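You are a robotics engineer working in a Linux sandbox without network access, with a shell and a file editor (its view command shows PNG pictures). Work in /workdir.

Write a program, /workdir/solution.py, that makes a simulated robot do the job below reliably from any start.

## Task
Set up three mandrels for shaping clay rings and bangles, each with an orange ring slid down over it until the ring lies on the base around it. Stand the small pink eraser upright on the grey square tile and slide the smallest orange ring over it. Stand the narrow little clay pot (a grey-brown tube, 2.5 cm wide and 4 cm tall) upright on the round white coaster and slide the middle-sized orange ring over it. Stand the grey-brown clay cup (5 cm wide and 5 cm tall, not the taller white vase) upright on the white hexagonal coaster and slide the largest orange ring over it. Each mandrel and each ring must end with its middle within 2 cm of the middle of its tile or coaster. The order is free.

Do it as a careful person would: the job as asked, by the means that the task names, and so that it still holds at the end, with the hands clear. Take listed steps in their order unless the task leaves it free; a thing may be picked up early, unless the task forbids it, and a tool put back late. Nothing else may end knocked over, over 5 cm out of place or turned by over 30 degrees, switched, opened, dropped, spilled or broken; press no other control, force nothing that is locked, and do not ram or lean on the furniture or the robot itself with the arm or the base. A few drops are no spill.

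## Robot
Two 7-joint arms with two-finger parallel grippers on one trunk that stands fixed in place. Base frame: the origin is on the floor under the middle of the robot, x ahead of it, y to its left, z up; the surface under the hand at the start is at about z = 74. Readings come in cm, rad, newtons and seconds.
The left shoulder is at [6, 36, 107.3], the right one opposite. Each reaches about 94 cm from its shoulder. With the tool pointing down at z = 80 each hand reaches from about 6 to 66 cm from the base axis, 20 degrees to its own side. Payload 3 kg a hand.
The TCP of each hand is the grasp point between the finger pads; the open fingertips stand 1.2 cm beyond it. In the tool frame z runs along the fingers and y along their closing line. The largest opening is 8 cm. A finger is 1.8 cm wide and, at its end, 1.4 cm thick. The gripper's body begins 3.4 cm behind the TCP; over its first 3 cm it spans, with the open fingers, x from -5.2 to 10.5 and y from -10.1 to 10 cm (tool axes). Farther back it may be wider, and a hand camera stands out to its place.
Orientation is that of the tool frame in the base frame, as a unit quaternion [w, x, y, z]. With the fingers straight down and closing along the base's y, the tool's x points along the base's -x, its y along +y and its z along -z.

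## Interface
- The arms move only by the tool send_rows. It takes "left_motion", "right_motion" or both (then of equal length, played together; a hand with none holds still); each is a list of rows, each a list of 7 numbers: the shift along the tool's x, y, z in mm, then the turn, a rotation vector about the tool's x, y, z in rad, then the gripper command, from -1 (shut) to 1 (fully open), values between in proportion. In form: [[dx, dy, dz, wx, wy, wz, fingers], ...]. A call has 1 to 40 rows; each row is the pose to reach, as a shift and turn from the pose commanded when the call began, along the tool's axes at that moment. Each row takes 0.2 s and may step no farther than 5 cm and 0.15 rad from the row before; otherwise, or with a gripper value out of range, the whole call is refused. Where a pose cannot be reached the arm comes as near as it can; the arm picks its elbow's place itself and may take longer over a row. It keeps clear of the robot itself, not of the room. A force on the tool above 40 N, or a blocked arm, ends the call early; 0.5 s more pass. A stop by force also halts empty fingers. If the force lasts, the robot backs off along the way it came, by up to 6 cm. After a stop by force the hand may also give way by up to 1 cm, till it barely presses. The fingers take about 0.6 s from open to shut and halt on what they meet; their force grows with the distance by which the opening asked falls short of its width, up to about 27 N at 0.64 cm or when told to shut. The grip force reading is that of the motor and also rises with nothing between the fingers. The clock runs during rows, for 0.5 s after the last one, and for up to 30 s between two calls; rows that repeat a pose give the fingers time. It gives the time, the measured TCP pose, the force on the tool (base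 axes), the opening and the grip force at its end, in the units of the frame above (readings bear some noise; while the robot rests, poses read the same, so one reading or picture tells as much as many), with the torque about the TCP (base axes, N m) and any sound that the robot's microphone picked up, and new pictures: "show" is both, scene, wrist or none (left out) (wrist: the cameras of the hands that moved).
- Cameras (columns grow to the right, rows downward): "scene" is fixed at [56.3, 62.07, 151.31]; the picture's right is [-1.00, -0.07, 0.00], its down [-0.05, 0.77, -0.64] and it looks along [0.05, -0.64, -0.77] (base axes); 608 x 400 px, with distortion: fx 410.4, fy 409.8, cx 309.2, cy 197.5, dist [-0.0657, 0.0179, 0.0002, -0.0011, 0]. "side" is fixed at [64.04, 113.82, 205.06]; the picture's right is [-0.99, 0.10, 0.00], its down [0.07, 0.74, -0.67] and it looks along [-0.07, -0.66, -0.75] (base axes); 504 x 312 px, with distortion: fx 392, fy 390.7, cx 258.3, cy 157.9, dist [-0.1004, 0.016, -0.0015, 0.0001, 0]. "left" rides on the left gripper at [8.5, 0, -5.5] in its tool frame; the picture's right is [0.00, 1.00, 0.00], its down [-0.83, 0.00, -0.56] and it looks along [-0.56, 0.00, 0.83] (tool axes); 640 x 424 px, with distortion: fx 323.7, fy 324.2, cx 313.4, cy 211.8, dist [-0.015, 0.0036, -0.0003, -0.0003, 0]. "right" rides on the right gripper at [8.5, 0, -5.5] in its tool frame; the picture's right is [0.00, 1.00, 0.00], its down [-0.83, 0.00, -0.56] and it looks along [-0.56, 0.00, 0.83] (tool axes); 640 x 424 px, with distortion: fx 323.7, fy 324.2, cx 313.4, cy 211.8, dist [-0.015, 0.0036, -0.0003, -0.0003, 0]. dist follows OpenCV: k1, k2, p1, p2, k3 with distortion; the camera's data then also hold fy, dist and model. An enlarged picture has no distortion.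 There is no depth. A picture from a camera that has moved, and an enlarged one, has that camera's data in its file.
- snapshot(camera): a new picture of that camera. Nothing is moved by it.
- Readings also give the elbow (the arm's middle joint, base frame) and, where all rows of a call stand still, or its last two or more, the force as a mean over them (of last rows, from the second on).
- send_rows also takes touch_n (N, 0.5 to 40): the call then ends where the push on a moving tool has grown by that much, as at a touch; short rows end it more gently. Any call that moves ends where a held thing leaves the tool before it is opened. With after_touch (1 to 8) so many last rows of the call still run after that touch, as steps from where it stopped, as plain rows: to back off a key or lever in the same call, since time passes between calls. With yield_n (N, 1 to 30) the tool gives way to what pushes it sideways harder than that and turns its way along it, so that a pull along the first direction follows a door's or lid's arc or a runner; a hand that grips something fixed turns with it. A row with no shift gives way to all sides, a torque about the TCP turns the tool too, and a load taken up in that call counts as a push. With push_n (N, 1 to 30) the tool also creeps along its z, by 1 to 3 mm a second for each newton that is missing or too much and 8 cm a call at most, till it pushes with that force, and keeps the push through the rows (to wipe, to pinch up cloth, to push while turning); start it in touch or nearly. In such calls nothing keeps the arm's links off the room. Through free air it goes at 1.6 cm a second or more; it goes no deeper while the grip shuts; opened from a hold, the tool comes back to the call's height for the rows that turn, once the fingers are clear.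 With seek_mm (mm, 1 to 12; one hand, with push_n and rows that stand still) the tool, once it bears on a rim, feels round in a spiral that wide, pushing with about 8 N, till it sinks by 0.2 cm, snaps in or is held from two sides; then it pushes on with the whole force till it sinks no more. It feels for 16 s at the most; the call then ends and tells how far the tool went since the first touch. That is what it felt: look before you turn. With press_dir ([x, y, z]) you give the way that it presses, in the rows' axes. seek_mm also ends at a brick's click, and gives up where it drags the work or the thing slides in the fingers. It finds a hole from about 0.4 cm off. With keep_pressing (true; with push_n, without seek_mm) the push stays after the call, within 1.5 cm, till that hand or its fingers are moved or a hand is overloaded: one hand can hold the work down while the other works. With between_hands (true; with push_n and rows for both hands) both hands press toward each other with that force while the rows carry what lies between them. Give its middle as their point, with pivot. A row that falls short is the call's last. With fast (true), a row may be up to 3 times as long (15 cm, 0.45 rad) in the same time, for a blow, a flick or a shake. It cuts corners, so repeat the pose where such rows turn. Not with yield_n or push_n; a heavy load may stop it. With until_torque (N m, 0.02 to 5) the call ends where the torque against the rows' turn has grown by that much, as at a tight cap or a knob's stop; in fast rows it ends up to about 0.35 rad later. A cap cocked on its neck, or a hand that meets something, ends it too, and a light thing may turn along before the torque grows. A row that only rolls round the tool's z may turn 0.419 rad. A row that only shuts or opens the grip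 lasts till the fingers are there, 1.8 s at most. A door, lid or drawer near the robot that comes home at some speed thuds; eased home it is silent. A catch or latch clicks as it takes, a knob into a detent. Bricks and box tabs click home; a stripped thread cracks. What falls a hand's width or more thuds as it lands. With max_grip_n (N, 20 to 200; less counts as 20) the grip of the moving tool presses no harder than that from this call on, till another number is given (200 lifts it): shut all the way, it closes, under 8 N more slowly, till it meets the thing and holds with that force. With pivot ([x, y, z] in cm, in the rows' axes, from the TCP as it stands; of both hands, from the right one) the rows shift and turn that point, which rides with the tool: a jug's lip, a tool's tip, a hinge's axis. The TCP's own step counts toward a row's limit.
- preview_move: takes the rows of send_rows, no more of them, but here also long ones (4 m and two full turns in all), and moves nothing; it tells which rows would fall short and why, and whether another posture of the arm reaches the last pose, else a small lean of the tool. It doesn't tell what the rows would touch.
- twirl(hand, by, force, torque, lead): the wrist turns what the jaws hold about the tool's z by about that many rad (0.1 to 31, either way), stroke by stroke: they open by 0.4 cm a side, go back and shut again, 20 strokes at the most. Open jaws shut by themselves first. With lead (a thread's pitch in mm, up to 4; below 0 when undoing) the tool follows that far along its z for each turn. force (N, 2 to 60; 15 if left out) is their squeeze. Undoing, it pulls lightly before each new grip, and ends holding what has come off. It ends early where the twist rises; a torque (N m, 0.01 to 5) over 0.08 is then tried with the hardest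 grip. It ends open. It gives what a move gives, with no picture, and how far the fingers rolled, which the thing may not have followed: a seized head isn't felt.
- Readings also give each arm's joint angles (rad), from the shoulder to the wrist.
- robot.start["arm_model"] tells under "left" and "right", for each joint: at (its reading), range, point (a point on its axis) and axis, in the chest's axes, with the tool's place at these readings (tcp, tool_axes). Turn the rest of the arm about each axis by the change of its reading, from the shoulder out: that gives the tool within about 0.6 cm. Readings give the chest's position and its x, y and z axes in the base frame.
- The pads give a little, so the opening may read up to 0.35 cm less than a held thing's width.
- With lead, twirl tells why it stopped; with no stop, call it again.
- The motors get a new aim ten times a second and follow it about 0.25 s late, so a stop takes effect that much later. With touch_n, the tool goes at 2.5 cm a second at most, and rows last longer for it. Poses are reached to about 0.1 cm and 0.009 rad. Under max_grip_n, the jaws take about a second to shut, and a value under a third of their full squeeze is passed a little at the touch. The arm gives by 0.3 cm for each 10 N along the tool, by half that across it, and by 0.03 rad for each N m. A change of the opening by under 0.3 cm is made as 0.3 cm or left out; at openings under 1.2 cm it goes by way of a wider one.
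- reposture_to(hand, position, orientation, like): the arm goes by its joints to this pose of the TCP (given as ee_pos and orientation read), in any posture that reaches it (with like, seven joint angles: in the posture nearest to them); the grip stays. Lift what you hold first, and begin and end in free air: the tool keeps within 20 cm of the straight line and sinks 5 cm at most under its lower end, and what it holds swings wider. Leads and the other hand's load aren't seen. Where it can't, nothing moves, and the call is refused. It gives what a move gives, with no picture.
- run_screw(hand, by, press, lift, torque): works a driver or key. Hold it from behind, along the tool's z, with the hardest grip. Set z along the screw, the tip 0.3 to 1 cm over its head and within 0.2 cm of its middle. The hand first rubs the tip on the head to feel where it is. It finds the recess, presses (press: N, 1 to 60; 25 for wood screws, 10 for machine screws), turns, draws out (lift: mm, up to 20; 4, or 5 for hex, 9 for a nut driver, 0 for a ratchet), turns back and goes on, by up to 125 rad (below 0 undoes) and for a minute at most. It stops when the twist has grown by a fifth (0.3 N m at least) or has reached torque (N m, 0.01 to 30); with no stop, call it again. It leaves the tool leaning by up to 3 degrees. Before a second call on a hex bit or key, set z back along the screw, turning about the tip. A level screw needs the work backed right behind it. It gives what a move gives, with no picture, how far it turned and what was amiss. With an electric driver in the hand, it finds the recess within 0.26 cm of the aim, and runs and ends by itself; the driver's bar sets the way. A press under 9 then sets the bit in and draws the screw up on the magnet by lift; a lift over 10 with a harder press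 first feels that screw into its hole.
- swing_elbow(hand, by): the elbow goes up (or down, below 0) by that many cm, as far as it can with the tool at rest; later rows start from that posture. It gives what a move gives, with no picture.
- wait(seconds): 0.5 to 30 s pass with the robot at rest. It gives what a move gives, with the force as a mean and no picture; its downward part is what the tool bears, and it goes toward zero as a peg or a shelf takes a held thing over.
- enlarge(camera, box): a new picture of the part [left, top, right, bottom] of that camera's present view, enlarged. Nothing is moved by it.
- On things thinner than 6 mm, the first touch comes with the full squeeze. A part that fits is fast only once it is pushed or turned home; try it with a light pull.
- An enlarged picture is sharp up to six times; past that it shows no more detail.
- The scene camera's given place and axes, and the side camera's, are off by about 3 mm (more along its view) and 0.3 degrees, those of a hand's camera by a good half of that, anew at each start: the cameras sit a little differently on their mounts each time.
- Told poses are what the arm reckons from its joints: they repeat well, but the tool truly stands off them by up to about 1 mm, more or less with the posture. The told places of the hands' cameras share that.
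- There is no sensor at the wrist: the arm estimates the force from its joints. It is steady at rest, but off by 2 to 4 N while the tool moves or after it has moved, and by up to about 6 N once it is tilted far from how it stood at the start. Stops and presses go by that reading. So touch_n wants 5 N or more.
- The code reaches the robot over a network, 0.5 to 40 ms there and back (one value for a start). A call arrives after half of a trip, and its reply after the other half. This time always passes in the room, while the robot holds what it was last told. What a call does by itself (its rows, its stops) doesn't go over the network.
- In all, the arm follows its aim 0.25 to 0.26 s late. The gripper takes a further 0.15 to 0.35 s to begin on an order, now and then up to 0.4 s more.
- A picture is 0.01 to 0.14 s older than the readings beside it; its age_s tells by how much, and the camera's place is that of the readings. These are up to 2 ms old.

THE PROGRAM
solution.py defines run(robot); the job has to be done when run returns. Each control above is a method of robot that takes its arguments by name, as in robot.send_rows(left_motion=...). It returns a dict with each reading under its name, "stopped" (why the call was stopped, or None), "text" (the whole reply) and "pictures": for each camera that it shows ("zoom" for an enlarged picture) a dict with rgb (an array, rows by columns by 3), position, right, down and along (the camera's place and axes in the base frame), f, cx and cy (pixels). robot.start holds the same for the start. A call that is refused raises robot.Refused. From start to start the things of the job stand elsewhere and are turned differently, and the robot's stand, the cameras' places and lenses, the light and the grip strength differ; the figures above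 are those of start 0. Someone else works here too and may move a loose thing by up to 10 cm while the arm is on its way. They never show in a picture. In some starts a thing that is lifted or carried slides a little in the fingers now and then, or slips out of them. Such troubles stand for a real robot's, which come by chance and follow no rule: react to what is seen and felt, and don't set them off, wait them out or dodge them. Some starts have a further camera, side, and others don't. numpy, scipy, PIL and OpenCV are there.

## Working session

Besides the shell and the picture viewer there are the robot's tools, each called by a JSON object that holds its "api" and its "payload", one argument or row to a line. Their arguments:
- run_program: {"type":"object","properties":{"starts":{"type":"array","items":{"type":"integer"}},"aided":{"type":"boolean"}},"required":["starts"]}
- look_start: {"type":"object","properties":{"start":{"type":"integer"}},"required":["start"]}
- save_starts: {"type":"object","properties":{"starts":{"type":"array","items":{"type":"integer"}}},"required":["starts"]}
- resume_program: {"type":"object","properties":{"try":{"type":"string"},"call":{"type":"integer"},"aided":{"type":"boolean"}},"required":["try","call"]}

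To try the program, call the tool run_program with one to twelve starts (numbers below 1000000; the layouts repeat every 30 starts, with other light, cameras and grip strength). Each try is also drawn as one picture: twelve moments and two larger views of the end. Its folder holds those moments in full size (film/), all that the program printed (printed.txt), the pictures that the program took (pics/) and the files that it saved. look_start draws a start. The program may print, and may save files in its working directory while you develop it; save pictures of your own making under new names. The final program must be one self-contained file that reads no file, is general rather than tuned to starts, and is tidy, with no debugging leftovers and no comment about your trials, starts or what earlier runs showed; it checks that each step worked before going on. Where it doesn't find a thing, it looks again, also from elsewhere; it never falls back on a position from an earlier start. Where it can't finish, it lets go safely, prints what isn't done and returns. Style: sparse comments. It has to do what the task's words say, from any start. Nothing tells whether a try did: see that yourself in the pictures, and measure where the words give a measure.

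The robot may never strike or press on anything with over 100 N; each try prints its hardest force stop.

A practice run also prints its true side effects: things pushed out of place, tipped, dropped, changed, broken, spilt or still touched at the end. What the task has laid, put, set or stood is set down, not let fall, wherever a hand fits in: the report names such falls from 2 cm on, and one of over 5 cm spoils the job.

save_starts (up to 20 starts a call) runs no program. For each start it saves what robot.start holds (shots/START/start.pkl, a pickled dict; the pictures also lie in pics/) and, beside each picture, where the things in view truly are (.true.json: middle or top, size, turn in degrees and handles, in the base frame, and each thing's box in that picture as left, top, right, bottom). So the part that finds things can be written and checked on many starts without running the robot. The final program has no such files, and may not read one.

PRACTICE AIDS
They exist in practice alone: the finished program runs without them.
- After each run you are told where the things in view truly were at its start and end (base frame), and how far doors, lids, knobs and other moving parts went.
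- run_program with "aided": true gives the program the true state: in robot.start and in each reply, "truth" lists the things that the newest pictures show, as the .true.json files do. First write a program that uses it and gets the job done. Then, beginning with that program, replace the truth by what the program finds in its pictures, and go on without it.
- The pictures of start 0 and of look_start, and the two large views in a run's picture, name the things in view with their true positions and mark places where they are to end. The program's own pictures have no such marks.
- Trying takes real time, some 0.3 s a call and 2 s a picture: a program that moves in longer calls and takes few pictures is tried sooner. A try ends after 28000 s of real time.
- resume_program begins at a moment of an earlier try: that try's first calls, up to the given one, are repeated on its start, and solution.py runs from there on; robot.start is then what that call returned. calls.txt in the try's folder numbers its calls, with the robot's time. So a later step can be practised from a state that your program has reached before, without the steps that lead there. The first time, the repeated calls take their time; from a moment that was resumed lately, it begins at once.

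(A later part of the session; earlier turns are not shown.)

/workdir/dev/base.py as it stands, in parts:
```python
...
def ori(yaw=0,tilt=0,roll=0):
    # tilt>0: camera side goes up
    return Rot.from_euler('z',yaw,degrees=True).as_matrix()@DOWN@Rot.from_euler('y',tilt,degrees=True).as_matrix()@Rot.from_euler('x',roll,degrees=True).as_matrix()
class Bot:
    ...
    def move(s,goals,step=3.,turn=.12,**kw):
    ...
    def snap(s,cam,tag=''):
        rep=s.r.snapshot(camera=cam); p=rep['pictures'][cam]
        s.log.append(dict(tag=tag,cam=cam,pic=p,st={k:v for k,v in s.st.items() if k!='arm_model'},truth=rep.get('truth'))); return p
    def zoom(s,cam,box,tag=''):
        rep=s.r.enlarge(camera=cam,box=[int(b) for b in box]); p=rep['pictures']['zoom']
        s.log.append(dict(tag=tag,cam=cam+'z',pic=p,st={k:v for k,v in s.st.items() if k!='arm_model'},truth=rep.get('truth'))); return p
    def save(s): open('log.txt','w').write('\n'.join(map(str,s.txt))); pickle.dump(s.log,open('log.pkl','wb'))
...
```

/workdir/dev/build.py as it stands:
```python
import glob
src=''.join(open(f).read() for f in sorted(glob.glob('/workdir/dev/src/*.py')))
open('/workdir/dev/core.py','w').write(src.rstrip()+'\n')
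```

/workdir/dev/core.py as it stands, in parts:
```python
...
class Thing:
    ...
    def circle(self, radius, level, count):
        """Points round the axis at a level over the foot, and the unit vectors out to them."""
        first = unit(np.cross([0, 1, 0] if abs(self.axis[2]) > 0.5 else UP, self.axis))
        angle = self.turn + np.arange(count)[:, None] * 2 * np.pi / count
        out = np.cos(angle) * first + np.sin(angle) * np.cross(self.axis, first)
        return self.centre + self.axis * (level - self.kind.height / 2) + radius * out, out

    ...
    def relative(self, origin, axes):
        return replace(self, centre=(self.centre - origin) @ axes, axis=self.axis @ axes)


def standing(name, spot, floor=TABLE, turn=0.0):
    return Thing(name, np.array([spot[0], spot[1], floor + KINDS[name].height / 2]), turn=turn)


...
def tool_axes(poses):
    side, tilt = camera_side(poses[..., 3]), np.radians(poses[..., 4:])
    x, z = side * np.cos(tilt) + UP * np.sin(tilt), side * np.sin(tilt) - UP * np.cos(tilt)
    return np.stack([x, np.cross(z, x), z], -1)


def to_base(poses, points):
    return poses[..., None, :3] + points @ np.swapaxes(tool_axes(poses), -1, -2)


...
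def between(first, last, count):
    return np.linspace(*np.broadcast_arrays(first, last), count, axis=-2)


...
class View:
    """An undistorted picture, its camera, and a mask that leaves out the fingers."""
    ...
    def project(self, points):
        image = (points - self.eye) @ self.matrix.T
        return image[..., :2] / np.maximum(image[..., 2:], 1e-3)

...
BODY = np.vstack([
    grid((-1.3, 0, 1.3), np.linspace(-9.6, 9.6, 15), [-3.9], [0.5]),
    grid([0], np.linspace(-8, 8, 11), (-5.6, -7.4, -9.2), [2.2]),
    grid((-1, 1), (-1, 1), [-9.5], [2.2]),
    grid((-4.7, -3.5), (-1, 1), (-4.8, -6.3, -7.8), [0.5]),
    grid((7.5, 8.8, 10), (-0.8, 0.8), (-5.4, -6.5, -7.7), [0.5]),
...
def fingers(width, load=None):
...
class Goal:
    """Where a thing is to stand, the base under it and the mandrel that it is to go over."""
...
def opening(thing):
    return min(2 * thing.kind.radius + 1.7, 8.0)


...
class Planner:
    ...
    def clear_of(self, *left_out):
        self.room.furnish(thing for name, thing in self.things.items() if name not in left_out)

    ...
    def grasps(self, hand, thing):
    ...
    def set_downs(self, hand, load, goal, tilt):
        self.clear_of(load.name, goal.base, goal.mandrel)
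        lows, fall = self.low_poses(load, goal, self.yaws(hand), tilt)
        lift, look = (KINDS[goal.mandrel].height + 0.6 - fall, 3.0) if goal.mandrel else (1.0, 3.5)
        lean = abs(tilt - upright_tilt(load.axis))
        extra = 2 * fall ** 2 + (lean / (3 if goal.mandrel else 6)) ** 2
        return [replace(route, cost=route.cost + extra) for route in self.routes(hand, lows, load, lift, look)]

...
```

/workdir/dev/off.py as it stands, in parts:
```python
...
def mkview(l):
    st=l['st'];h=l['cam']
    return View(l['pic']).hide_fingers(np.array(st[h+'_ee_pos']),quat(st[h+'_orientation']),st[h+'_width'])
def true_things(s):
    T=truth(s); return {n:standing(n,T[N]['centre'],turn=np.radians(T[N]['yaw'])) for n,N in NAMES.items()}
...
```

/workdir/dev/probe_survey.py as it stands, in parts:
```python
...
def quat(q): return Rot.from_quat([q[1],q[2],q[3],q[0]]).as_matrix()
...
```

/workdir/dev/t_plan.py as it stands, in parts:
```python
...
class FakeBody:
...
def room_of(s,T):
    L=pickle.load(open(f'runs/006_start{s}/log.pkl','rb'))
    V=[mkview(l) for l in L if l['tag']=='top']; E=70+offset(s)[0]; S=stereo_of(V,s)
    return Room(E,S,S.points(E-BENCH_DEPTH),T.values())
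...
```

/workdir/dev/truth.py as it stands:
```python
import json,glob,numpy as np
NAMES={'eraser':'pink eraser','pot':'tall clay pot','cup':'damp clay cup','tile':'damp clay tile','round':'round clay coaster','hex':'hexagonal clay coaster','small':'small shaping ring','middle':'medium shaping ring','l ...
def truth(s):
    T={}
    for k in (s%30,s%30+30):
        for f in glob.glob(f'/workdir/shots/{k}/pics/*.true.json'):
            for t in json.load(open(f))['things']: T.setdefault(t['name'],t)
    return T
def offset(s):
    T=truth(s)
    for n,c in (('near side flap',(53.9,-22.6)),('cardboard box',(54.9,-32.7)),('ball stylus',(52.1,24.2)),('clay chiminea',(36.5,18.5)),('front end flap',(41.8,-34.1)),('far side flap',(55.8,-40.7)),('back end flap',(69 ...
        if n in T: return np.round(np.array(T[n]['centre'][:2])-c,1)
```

View /workdir/dev/m1.png

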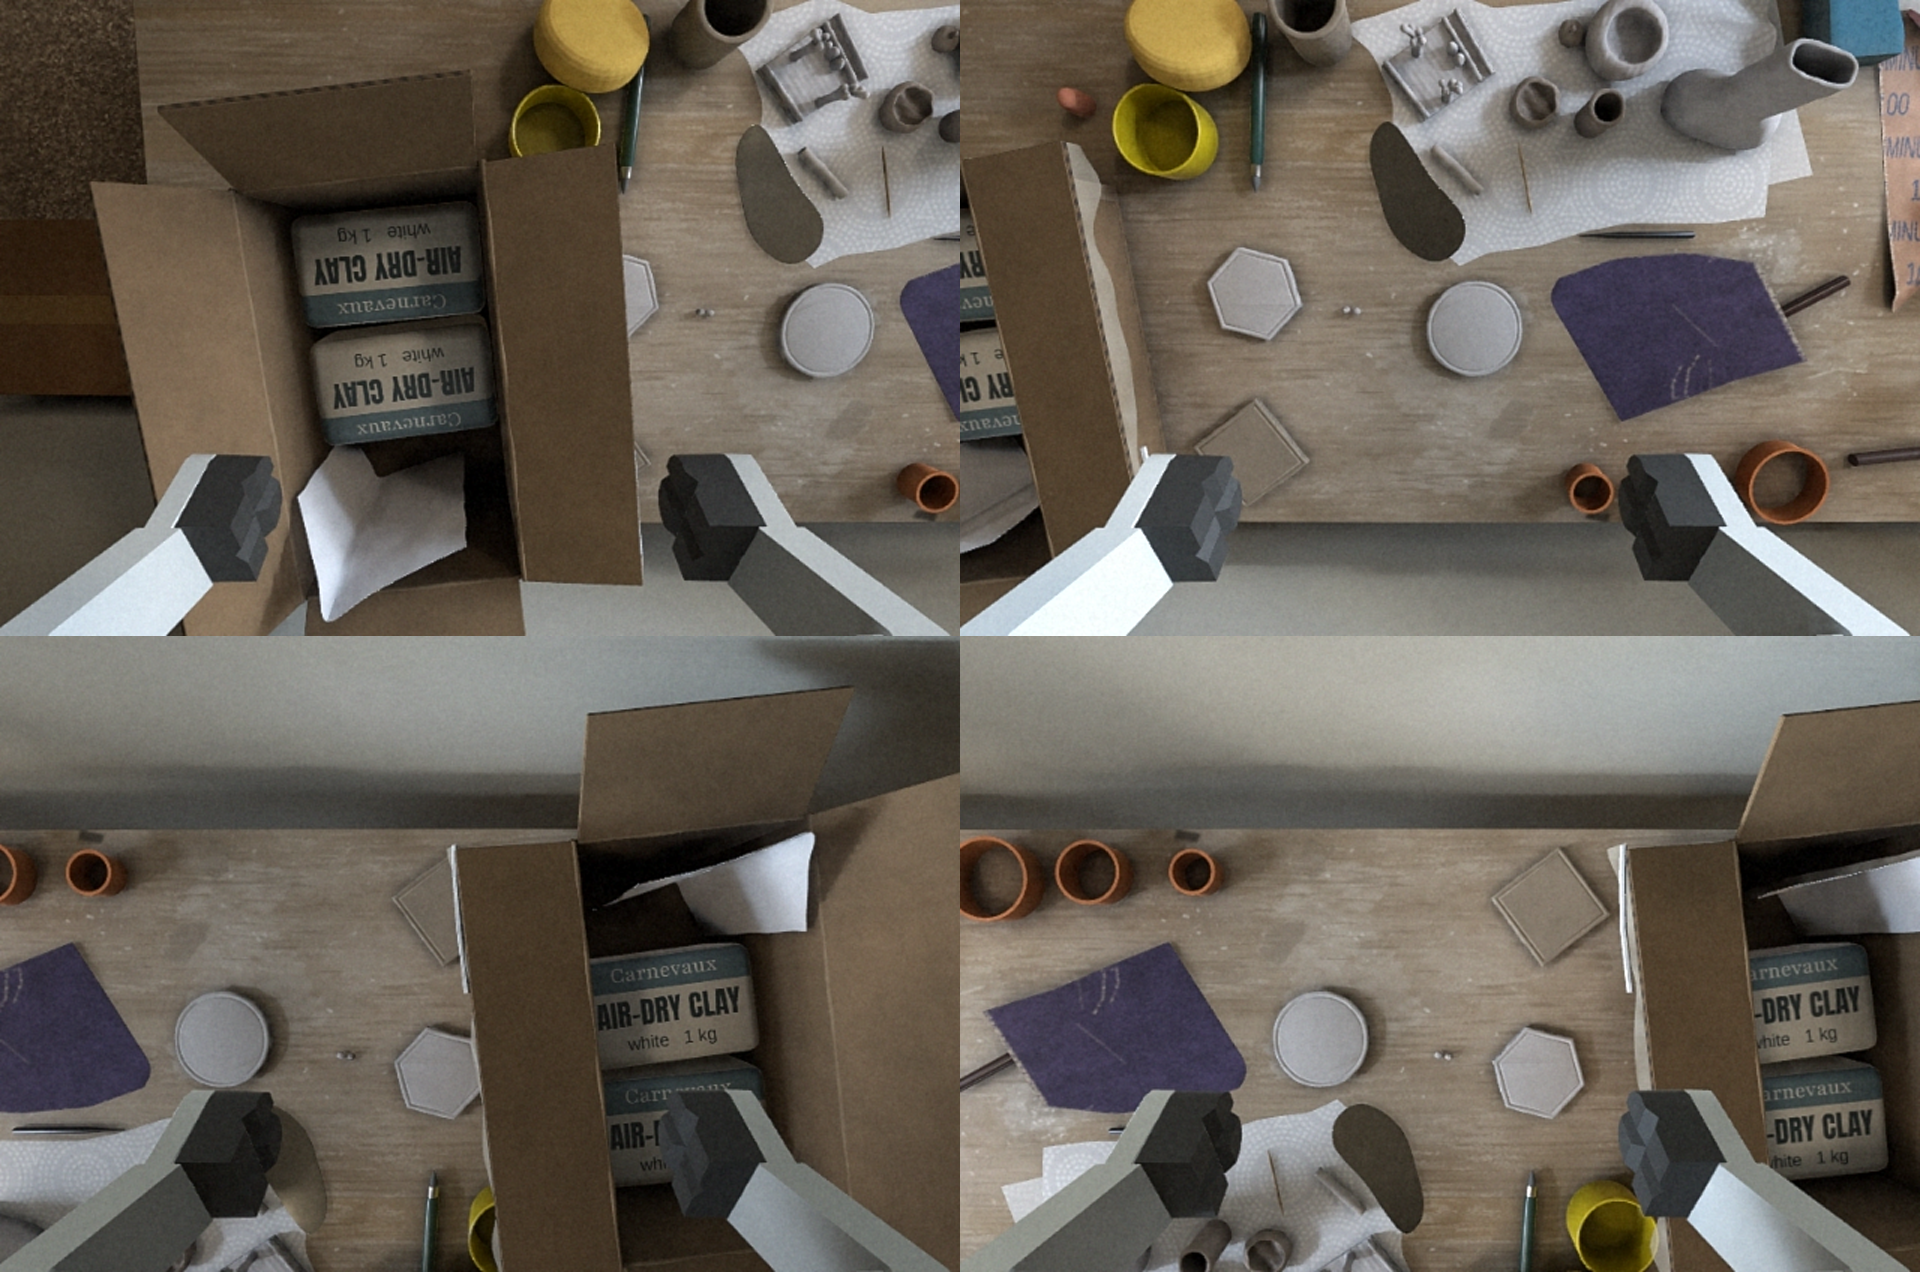

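```bash
cd /workdir; cat > dev/t_true.py <<'E'
from t_plan import *
FL=[((0,1),6.65,12,78),((0,-1),6.65,12,26),((-1,0),11.95,6.5,22),((1,0),11.95,6.5,48)]
def box_dist(P,c,yaw=np.radians(6)):
    R=Rotation.from_euler('z',yaw).as_matrix(); Q=(P-np.r_[c,TABLE])@R
    def slab(Q,h): return np.linalg.norm(np.maximum(abs(Q)-h,0),axis=-1)
    d=slab(Q,np.array([12.1,6.8,12.4]))
    for o,hinge,half,ang in FL:
        o=np.r_[o,0.];u=o*np.sin(np.radians(ang))+UP*np.cos(np.radians(ang));w=np.cross(o,UP)
        d=np.minimum(d,slab((Q-o*hinge-UP*12.35-u*3.4)@np.array([u,w,np.cross(u,w)]).T,np.array([3.4,half,.15])))
    return d
T0=true_things(38); R0=room_of(38,T0); C0=R0.clutter.copy()
bd=box_dist(R0.cells,np.array([54.9,-32.7])+offset(38)); C0=np.minimum(ndimage.distance_transform_edt(~((C0==0)&(bd>2.5)&(R0.cells[...,2]<86)&((R0.cells[...,0]<43)|(R0.cells[...,1]>0))))*.5,bd).astype(np.float32)
def true_room(s):
    R=R0; d=offset(s)-offset(38); 
    import copy; R=copy.copy(R0); R.edge=R0.edge+d[0]; R.corner=R0.corner+np.r_[d,0]; R.cells=R0.cells+np.r_[d,0]; R.clutter=C0; return R
def gaps(P,route,load):
    S=np.concatenate([between(a,b,6) for a,b in zip(route.poses,route.poses[1:])])
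    return [round(float((P.room.gap(to_base(S,x[:,:3]))-x[:,3]).min()),1) for x in(fingers(opening(load),load),BODY)]
if __name__=='__main__':
  for s in map(int,sys.argv[1:]):
    T=true_things(s); R=true_room(s); P=Planner(R,FakeBody(s),T)
    for b,m,r in SETS:
        for n in(m,r):
          for off in (0,1.2):
            goal=Goal(standing(n,(T[b].centre+[-.1*off,off,0] if n==m else T[m].centre),T[b].top),b,m if n==r else None); out=[]
            for h in HANDS:
                G=P.grasps(h,T[n])
                for tilt in P.TILTS:
                    g=min((x for x in G if x.poses[0,4]==tilt),key=lambda x:x.cost)
                    load=T[n].relative(g.poses[0,:3],tool_axes(g.poses[0]))
                    d=min(P.set_downs(h,load,goal,tilt),key=lambda x:x.cost); out.append((g.cost+d.cost,h,tilt,g,d,load))
            c,h,tilt,g,d,load=min(out,key=lambda x:x[0])
            k=lambda x:round(np.linalg.norm(x.poses[2,:2]-x.poses[0,:2]))
            P.clear_of(n); a=gaps(P,g,load); P.clear_of(n,b,m); a2=gaps(P,d,load)
            if c>7 or off: print(f'{s:2} {n:7}{off:3} {h:6}tilt {tilt:4} pick {g.cost:5.1f} yaw {g.poses[0,3]:5.0f} k{k(g)} {a} | put {d.cost:5.1f} yaw {d.poses[0,3]:5.0f} k{k(d)} {a2} | apart {min(o[3].cost for o in out):.1f} {min(o[4].cost for o in out):.1f}')
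            if n!='eraser' or d.cost<2.5: break
          T[n]=goal.thing
E
python3 dev/t_true.py 0 1 4 5 6 7 8 9 10 11 12 13 15 > /tmp/o1 & python3 dev/t_true.py 16 17 18 19 20 21 22 23 24 25 26 27 28 29 > /tmp/o2; wait; cat /tmp/o1 /tmp/o2
```

```text
 4 eraser   0 right tilt  -18 pick  10.2 yaw    50 k0 [0.1, 3.0] | put   1.5 yaw   -50 k0 [6.4, 2.7] | apart 10.2 0.6
 5 eraser 1.2 right tilt    0 pick   2.6 yaw    20 k0 [4.0, 1.1] | put   1.6 yaw   -70 k3 [7.5, 2.3] | apart 2.6 0.8
 7 eraser 1.2 right tilt  -18 pick   2.8 yaw    40 k3 [2.3, 1.4] | put   2.9 yaw   -50 k3 [6.7, 1.5] | apart 2.8 1.1
 7 small    0 right tilt  -25 pick   6.7 yaw   -40 k6 [2.6, 1.2] | put   4.2 yaw   -50 k3 [5.6, 1.8] | apart 5.6 1.1
 8 eraser   0 left  tilt  -31 pick   5.2 yaw   -80 k6 [2.9, 1.0] | put   2.6 yaw   -70 k0 [6.8, 1.5] | apart 5.2 0.7
 8 eraser 1.2 left  tilt  -31 pick   5.2 yaw   -80 k6 [2.9, 1.0] | put   2.8 yaw   -80 k0 [6.4, 1.4] | apart 5.2 0.3
10 eraser 1.2 left  tilt  -18 pick   1.7 yaw   -70 k0 [1.1, 2.6] | put   2.1 yaw   -80 k3 [7.9, 2.2] | apart 1.7 2.1
10 cup      0 left  tilt  -10 pick   9.7 yaw   -20 k0 [2.3, 2.2] | put   0.2 yaw   -30 k0 [5.9, 4.4] | apart 9.7 0.1
11 eraser   0 left  tilt  -31 pick  12.3 yaw   -80 k6 [1.7, 0.1] | put  12.1 yaw   -50 k6 [4.6, 0.4] | apart 12.3 9.6
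11 eraser 1.2 left  tilt  -31 pick  12.3 yaw   -80 k6 [1.7, 0.1] | put   9.4 yaw   -50 k3 [4.8, 0.6] | apart 12.3 7.2
11 small    0 right tilt   34 pick   3.2 yaw   210 k0 [1.6, 2.6] | put   7.6 yaw   130 k3 [4.1, 0.7] | apart 0.5 7.6
12 eraser   0 left  tilt  -18 pick  19.1 yaw   -30 k3 [0.1, 1.2] | put  17.9 yaw   -80 k6 [5.3, -0.4] | apart 13.3 8.0
12 eraser 1.2 left  tilt  -18 pick  19.1 yaw   -30 k3 [0.1, 1.2] | put   8.8 yaw   -80 k6 [6.1, 0.6] | apart 13.3 4.2
12 small    0 left  tilt  -31 pick   3.4 yaw     0 k0 [1.3, 2.1] | put   7.5 yaw   -80 k3 [5.4, 0.8] | apart 0.3 7.5
12 large    0 left  tilt  -31 pick   2.3 yaw   -50 k0 [2.4, 2.0] | put   6.9 yaw   -80 k3 [3.7, 1.1] | apart 0.2 6.9
13 eraser   0 left  tilt  -25 pick  13.2 yaw   -20 k0 [3.2, 1.3] | put   4.1 yaw  -100 k3 [5.1, 1.4] | apart 13.2 4.1
13 eraser 1.2 left  tilt  -25 pick  13.2 yaw   -20 k0 [3.2, 1.3] | put   2.8 yaw  -110 k3 [5.8, 2.2] | apart 13.2 2.8
15 eraser   0 left  tilt  -31 pick   5.4 yaw   -60 k3 [0.8, 1.5] | put   3.2 yaw   -60 k3 [6.4, 2.7] | apart 5.4 2.8
15 eraser 1.2 left  tilt  -25 pick   5.9 yaw   -60 k6 [0.8, 1.3] | put   2.1 yaw   -80 k0 [6.0, 2.0] | apart 5.4 2.1
15 cup      0 left  tilt    0 pick   7.1 yaw   -60 k0 [2.0, 2.9] | put   0.0 yaw   -40 k0 [5.2, 3.8] | apart 7.1 0.0
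16 eraser 1.2 left  tilt  -18 pick   1.0 yaw   -80 k0 [2.2, 3.8] | put   3.1 yaw   -80 k3 [7.4, 1.5] | apart 0.2 2.7
17 eraser   0 left  tilt  -31 pick   9.3 yaw   -80 k6 [3.7, 0.5] | put   3.4 yaw   -70 k3 [6.7, 2.4] | apart 9.3 3.4
17 eraser 1.2 left  tilt  -31 pick   9.3 yaw   -80 k6 [3.7, 0.5] | put   2.7 yaw   -80 k0 [5.9, 2.1] | apart 9.3 2.5
21 eraser   0 left  tilt  -18 pick  13.4 yaw   -20 k0 [4.1, 1.3] | put   1.0 yaw   -70 k0 [6.5, 2.9] | apart 13.4 0.9
22 eraser   0 left  tilt  -31 pick   2.9 yaw   -70 k0 [3.2, 2.8] | put   7.8 yaw   -80 k3 [5.7, 0.8] | apart 2.1 7.8
22 eraser 1.2 left  tilt  -31 pick   2.9 yaw   -70 k0 [3.2, 2.8] | put   4.0 yaw   -80 k3 [6.7, 1.8] | apart 2.1 4.0
22 small    0 left  tilt  -31 pick   2.4 yaw     0 k0 [2.3, 3.4] | put   6.9 yaw   -80 k3 [5.4, 0.9] | apart 0.2 6.9
24 eraser   0 left  tilt  -10 pick  21.4 yaw  -170 k0 [0.1, 0.4] | put   2.2 yaw   -80 k3 [7.5, 1.4] | apart 12.5 1.6
25 eraser   0 left  tilt  -31 pick  31.0 yaw   -50 k3 [2.0, -0.2] | put   7.7 yaw   -80 k3 [4.9, 0.7] | apart 21.7 7.7
25 eraser 1.2 left  tilt  -31 pick  31.0 yaw   -50 k3 [2.0, -0.2] | put   3.3 yaw   -80 k3 [3.9, 1.6] | apart 21.7 3.3
25 small    0 left  tilt  -31 pick   5.8 yaw   -20 k3 [2.0, 1.0] | put   7.7 yaw   -80 k3 [5.3, 0.7] | apart 0.6 7.7
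29 eraser   0 left  tilt  -31 pick   7.9 yaw   -60 k6 [0.4, 1.8] | put   5.3 yaw   -80 k3 [6.1, 1.3] | apart 7.9 5.3
29 eraser 1.2 left  tilt  -31 pick   7.9 yaw   -60 k6 [0.4, 1.8] | put   3.5 yaw   -80 k3 [7.1, 2.3] | apart 7.9 3.5
```

```bash
cd /workdir; cat > solution.py <<'E'
import sys; sys.path.insert(0,'/workdir/dev')
from base import *
def run(robot):
    b=Bot(robot)
    try:
      for h,o,sg in(('left','right',1),('right','left',-1)):
        b.move({h:([45,25*sg,104],ori(0)),o:([45,-25*sg,108],ori(0))})
        b.move({o:([45,-18*sg,110],ori(90*sg,-45))})
        for yaw in(0,-90,-179):
            b.move({h:([45,8*sg,98],ori(yaw*sg))}); b.snap(o,h); b.zoom(o,[170,40,470,330],h)
        b.move({h:([45,25*sg,104],ori(-90*sg))})
    finally: b.save()
E
```

```text
(no output)
```

{"api": "run_program", "payload": {
  "starts": [1]
}}

```text
start 1: the program ran to its end; ended at 38 s after 24 calls; force stops 0; side effects: none; picture: runs/008_start1/film.png
truly, at the start (base frame, cm): pink eraser middle [44.5, -17.9, 75.2], turned -90.0 degrees; damp clay tile middle [57.5, -9.0, 74.3], turned -90.0 degrees; small shaping ring middle [66.0, 10.0, 75.0], turned -90.0 degrees; tall clay pot middle [37.2, 9.0, 76.1], turned -90.0 degrees; round clay coaster middle [53.0, 0.5, 74.3], turned -90.0 degrees; medium shaping ring middle [66.0, 18.0, 75.0], turned -90.0 degrees; damp clay cup middle [31.0, -11.0, 76.6], turned -90.0 degrees; hexagonal clay coaster middle [63.0, 0.0, 74.3], turned -90.0 degrees; large shaping ring middle [64.0, 27.0, 75.0], turned -90.0 degrees; back end flap middle [69.2, -31.1, 88.3], turned to 48.0 degrees (shut -90.0, open 48.0); near side flap middle [53.9, -22.6, 87.1], turned to 78.0 degrees (shut -90.0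, open 78.0); packing paper middle [63.7, -34.2, 81.2], its own corners [[63.0, -28.4, 74.4], [61.1, -37.9, 74.4], [61.1, -38.0, 85.9], [63.5, -28.2, 86.8]], 11% lying open; far side flap middle [55.8, -40.7, 89.4], turned to 26.0 degrees (shut -90.0, open 26.0); cardboard box middle [54.9, -32.7, 80.2], turned -84.0 degrees; ball stylus middle [52.1, 24.2, 74.5], turned -61.0 degrees; clay pack middle [56.1, -32.5, 77.4], turned -83.0 degrees
truly, at the end (base frame, cm): pink eraser middle [44.5, -17.9, 75.2], turned -90.0 degrees; damp clay tile middle [57.5, -9.0, 74.3], turned -90.0 degrees; small shaping ring middle [66.0, 10.0, 75.0], turned -90.0 degrees; tall clay pot middle [37.2, 9.0, 76.1], turned -90.0 degrees; round clay coaster middle [53.0, 0.5, 74.3], turned -90.0 degrees; medium shaping ring middle [66.0, 18.0, 75.0], turned -90.0 degrees; damp clay cup middle [31.0, -11.0, 76.6], turned -90.0 degrees; hexagonal clay coaster middle [63.0, 0.0, 74.3], turned -90.0 degrees; large shaping ring middle [64.0, 27.0, 75.0], turned -90.0 degrees; front end flap middle [41.8, -34.1, 89.2], turned to 22.0 degrees (shut -90.0, open 22.0); near side flap middle [53.9, -22.6, 87.1], turned to 78.0 degrees (shut -90.0, open 78.0); far side flap middle [55.8, -40.7, 89.4], turned to 26.0 degrees (shut -90.0, open 26.0); clay pack middle [47.8, -33.5, 77.4], turned -85.0 degrees; cardboard box middle [54.9, -32.7, 80.2], turned -84.0 degrees; back end flap middle [69.2, -31.1, 88.3], turned to 48.0 degrees (shut -90.0, open 48.0); yellow slip cup middle [38.5, -22.1, 75.6], turned -90.0 degrees
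truly, parts that move: back end flap turns from -90 (shut) to 48 (open) degrees: 48 at the start, 48 to 48 on the way, 48 at the end; near side flap turns from -90 (shut) to 78 (open) degrees: 78 at the start, 78 to 78 on the way, 78 at the end; far side flap turns from -90 (shut) to 26 (open) degrees: 26 at the start, 26 to 26 on the way, 26 at the end; front end flap turns from -90 (shut) to 22 (open) degrees: 22 at the start, 22 to 22 on the way, 22 at the end
```

```bash
cd /workdir; cp solution.py dev/probe_hand.py; cat > dev/t_hand.py <<'E'
from off import *
L=pickle.load(open('runs/008_start1/log.pkl','rb')); ims=[]
for l in L:
    if not l['cam'].endswith('z'): continue
    h=l['tag']; st=l['st']; R=quat(st[h+'_orientation']); p=np.array(st[h+'_ee_pos']); v=View(l['pic'])
    e=(v.eye-p)@R; ax=1 if abs(e[0])>abs(e[1]) else 0
    U,Z=np.meshgrid(np.arange(-13,13,.04),np.arange(-22,3,.04)); P=np.zeros(U.shape+(3,)); P[...,ax]=U;P[...,2]=Z
    m=v.project(p+P@R.T).astype(np.float32); im=cv2.remap(v.rgb,m[...,0],m[...,1],cv2.INTER_CUBIC)[...,::-1]
    im=np.clip((im/255)**.7*255,0,255).astype(np.uint8).copy()
    S=np.vstack([fingers(8),BODY]); k=e[1-ax]/(e[1-ax]-S[:,1-ax]); Q=e+(S[:,:3]-e)*k[:,None]
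    M=np.zeros(im.shape[:2],np.uint8)
    for q,r in zip(Q,S[:,3]*k): cv2.circle(M,(int((q[ax]+13)*25),int((q[2]+22)*25)),int(r*25),1,-1)
    M=cv2.morphologyEx(M,cv2.MORPH_CLOSE,np.ones((15,15)))
    cv2.drawContours(im,cv2.findContours(M,0,1)[0],-1,(0,0,255),1)
    for u in range(-12,13,2):
        for z in range(-20,3,2): cv2.circle(im,((u+13)*25,(z+22)*25),2 if u%10==0 and z%10==0 else 1,(0,255,0),-1)
    cv2.putText(im,f'{h} axis {"xy"[ax]} eye {np.round(e)} q7 {st[h+"_joint angles"][6]}',(5,20),0,.55,(0,255,255),2); ims.append(im)
cv2.imwrite('dev/m1.png',np.vstack([np.hstack(ims[:3]),np.hstack(ims[3:])]))
E
python3 dev/t_hand.py
```

```text
(no output)
```

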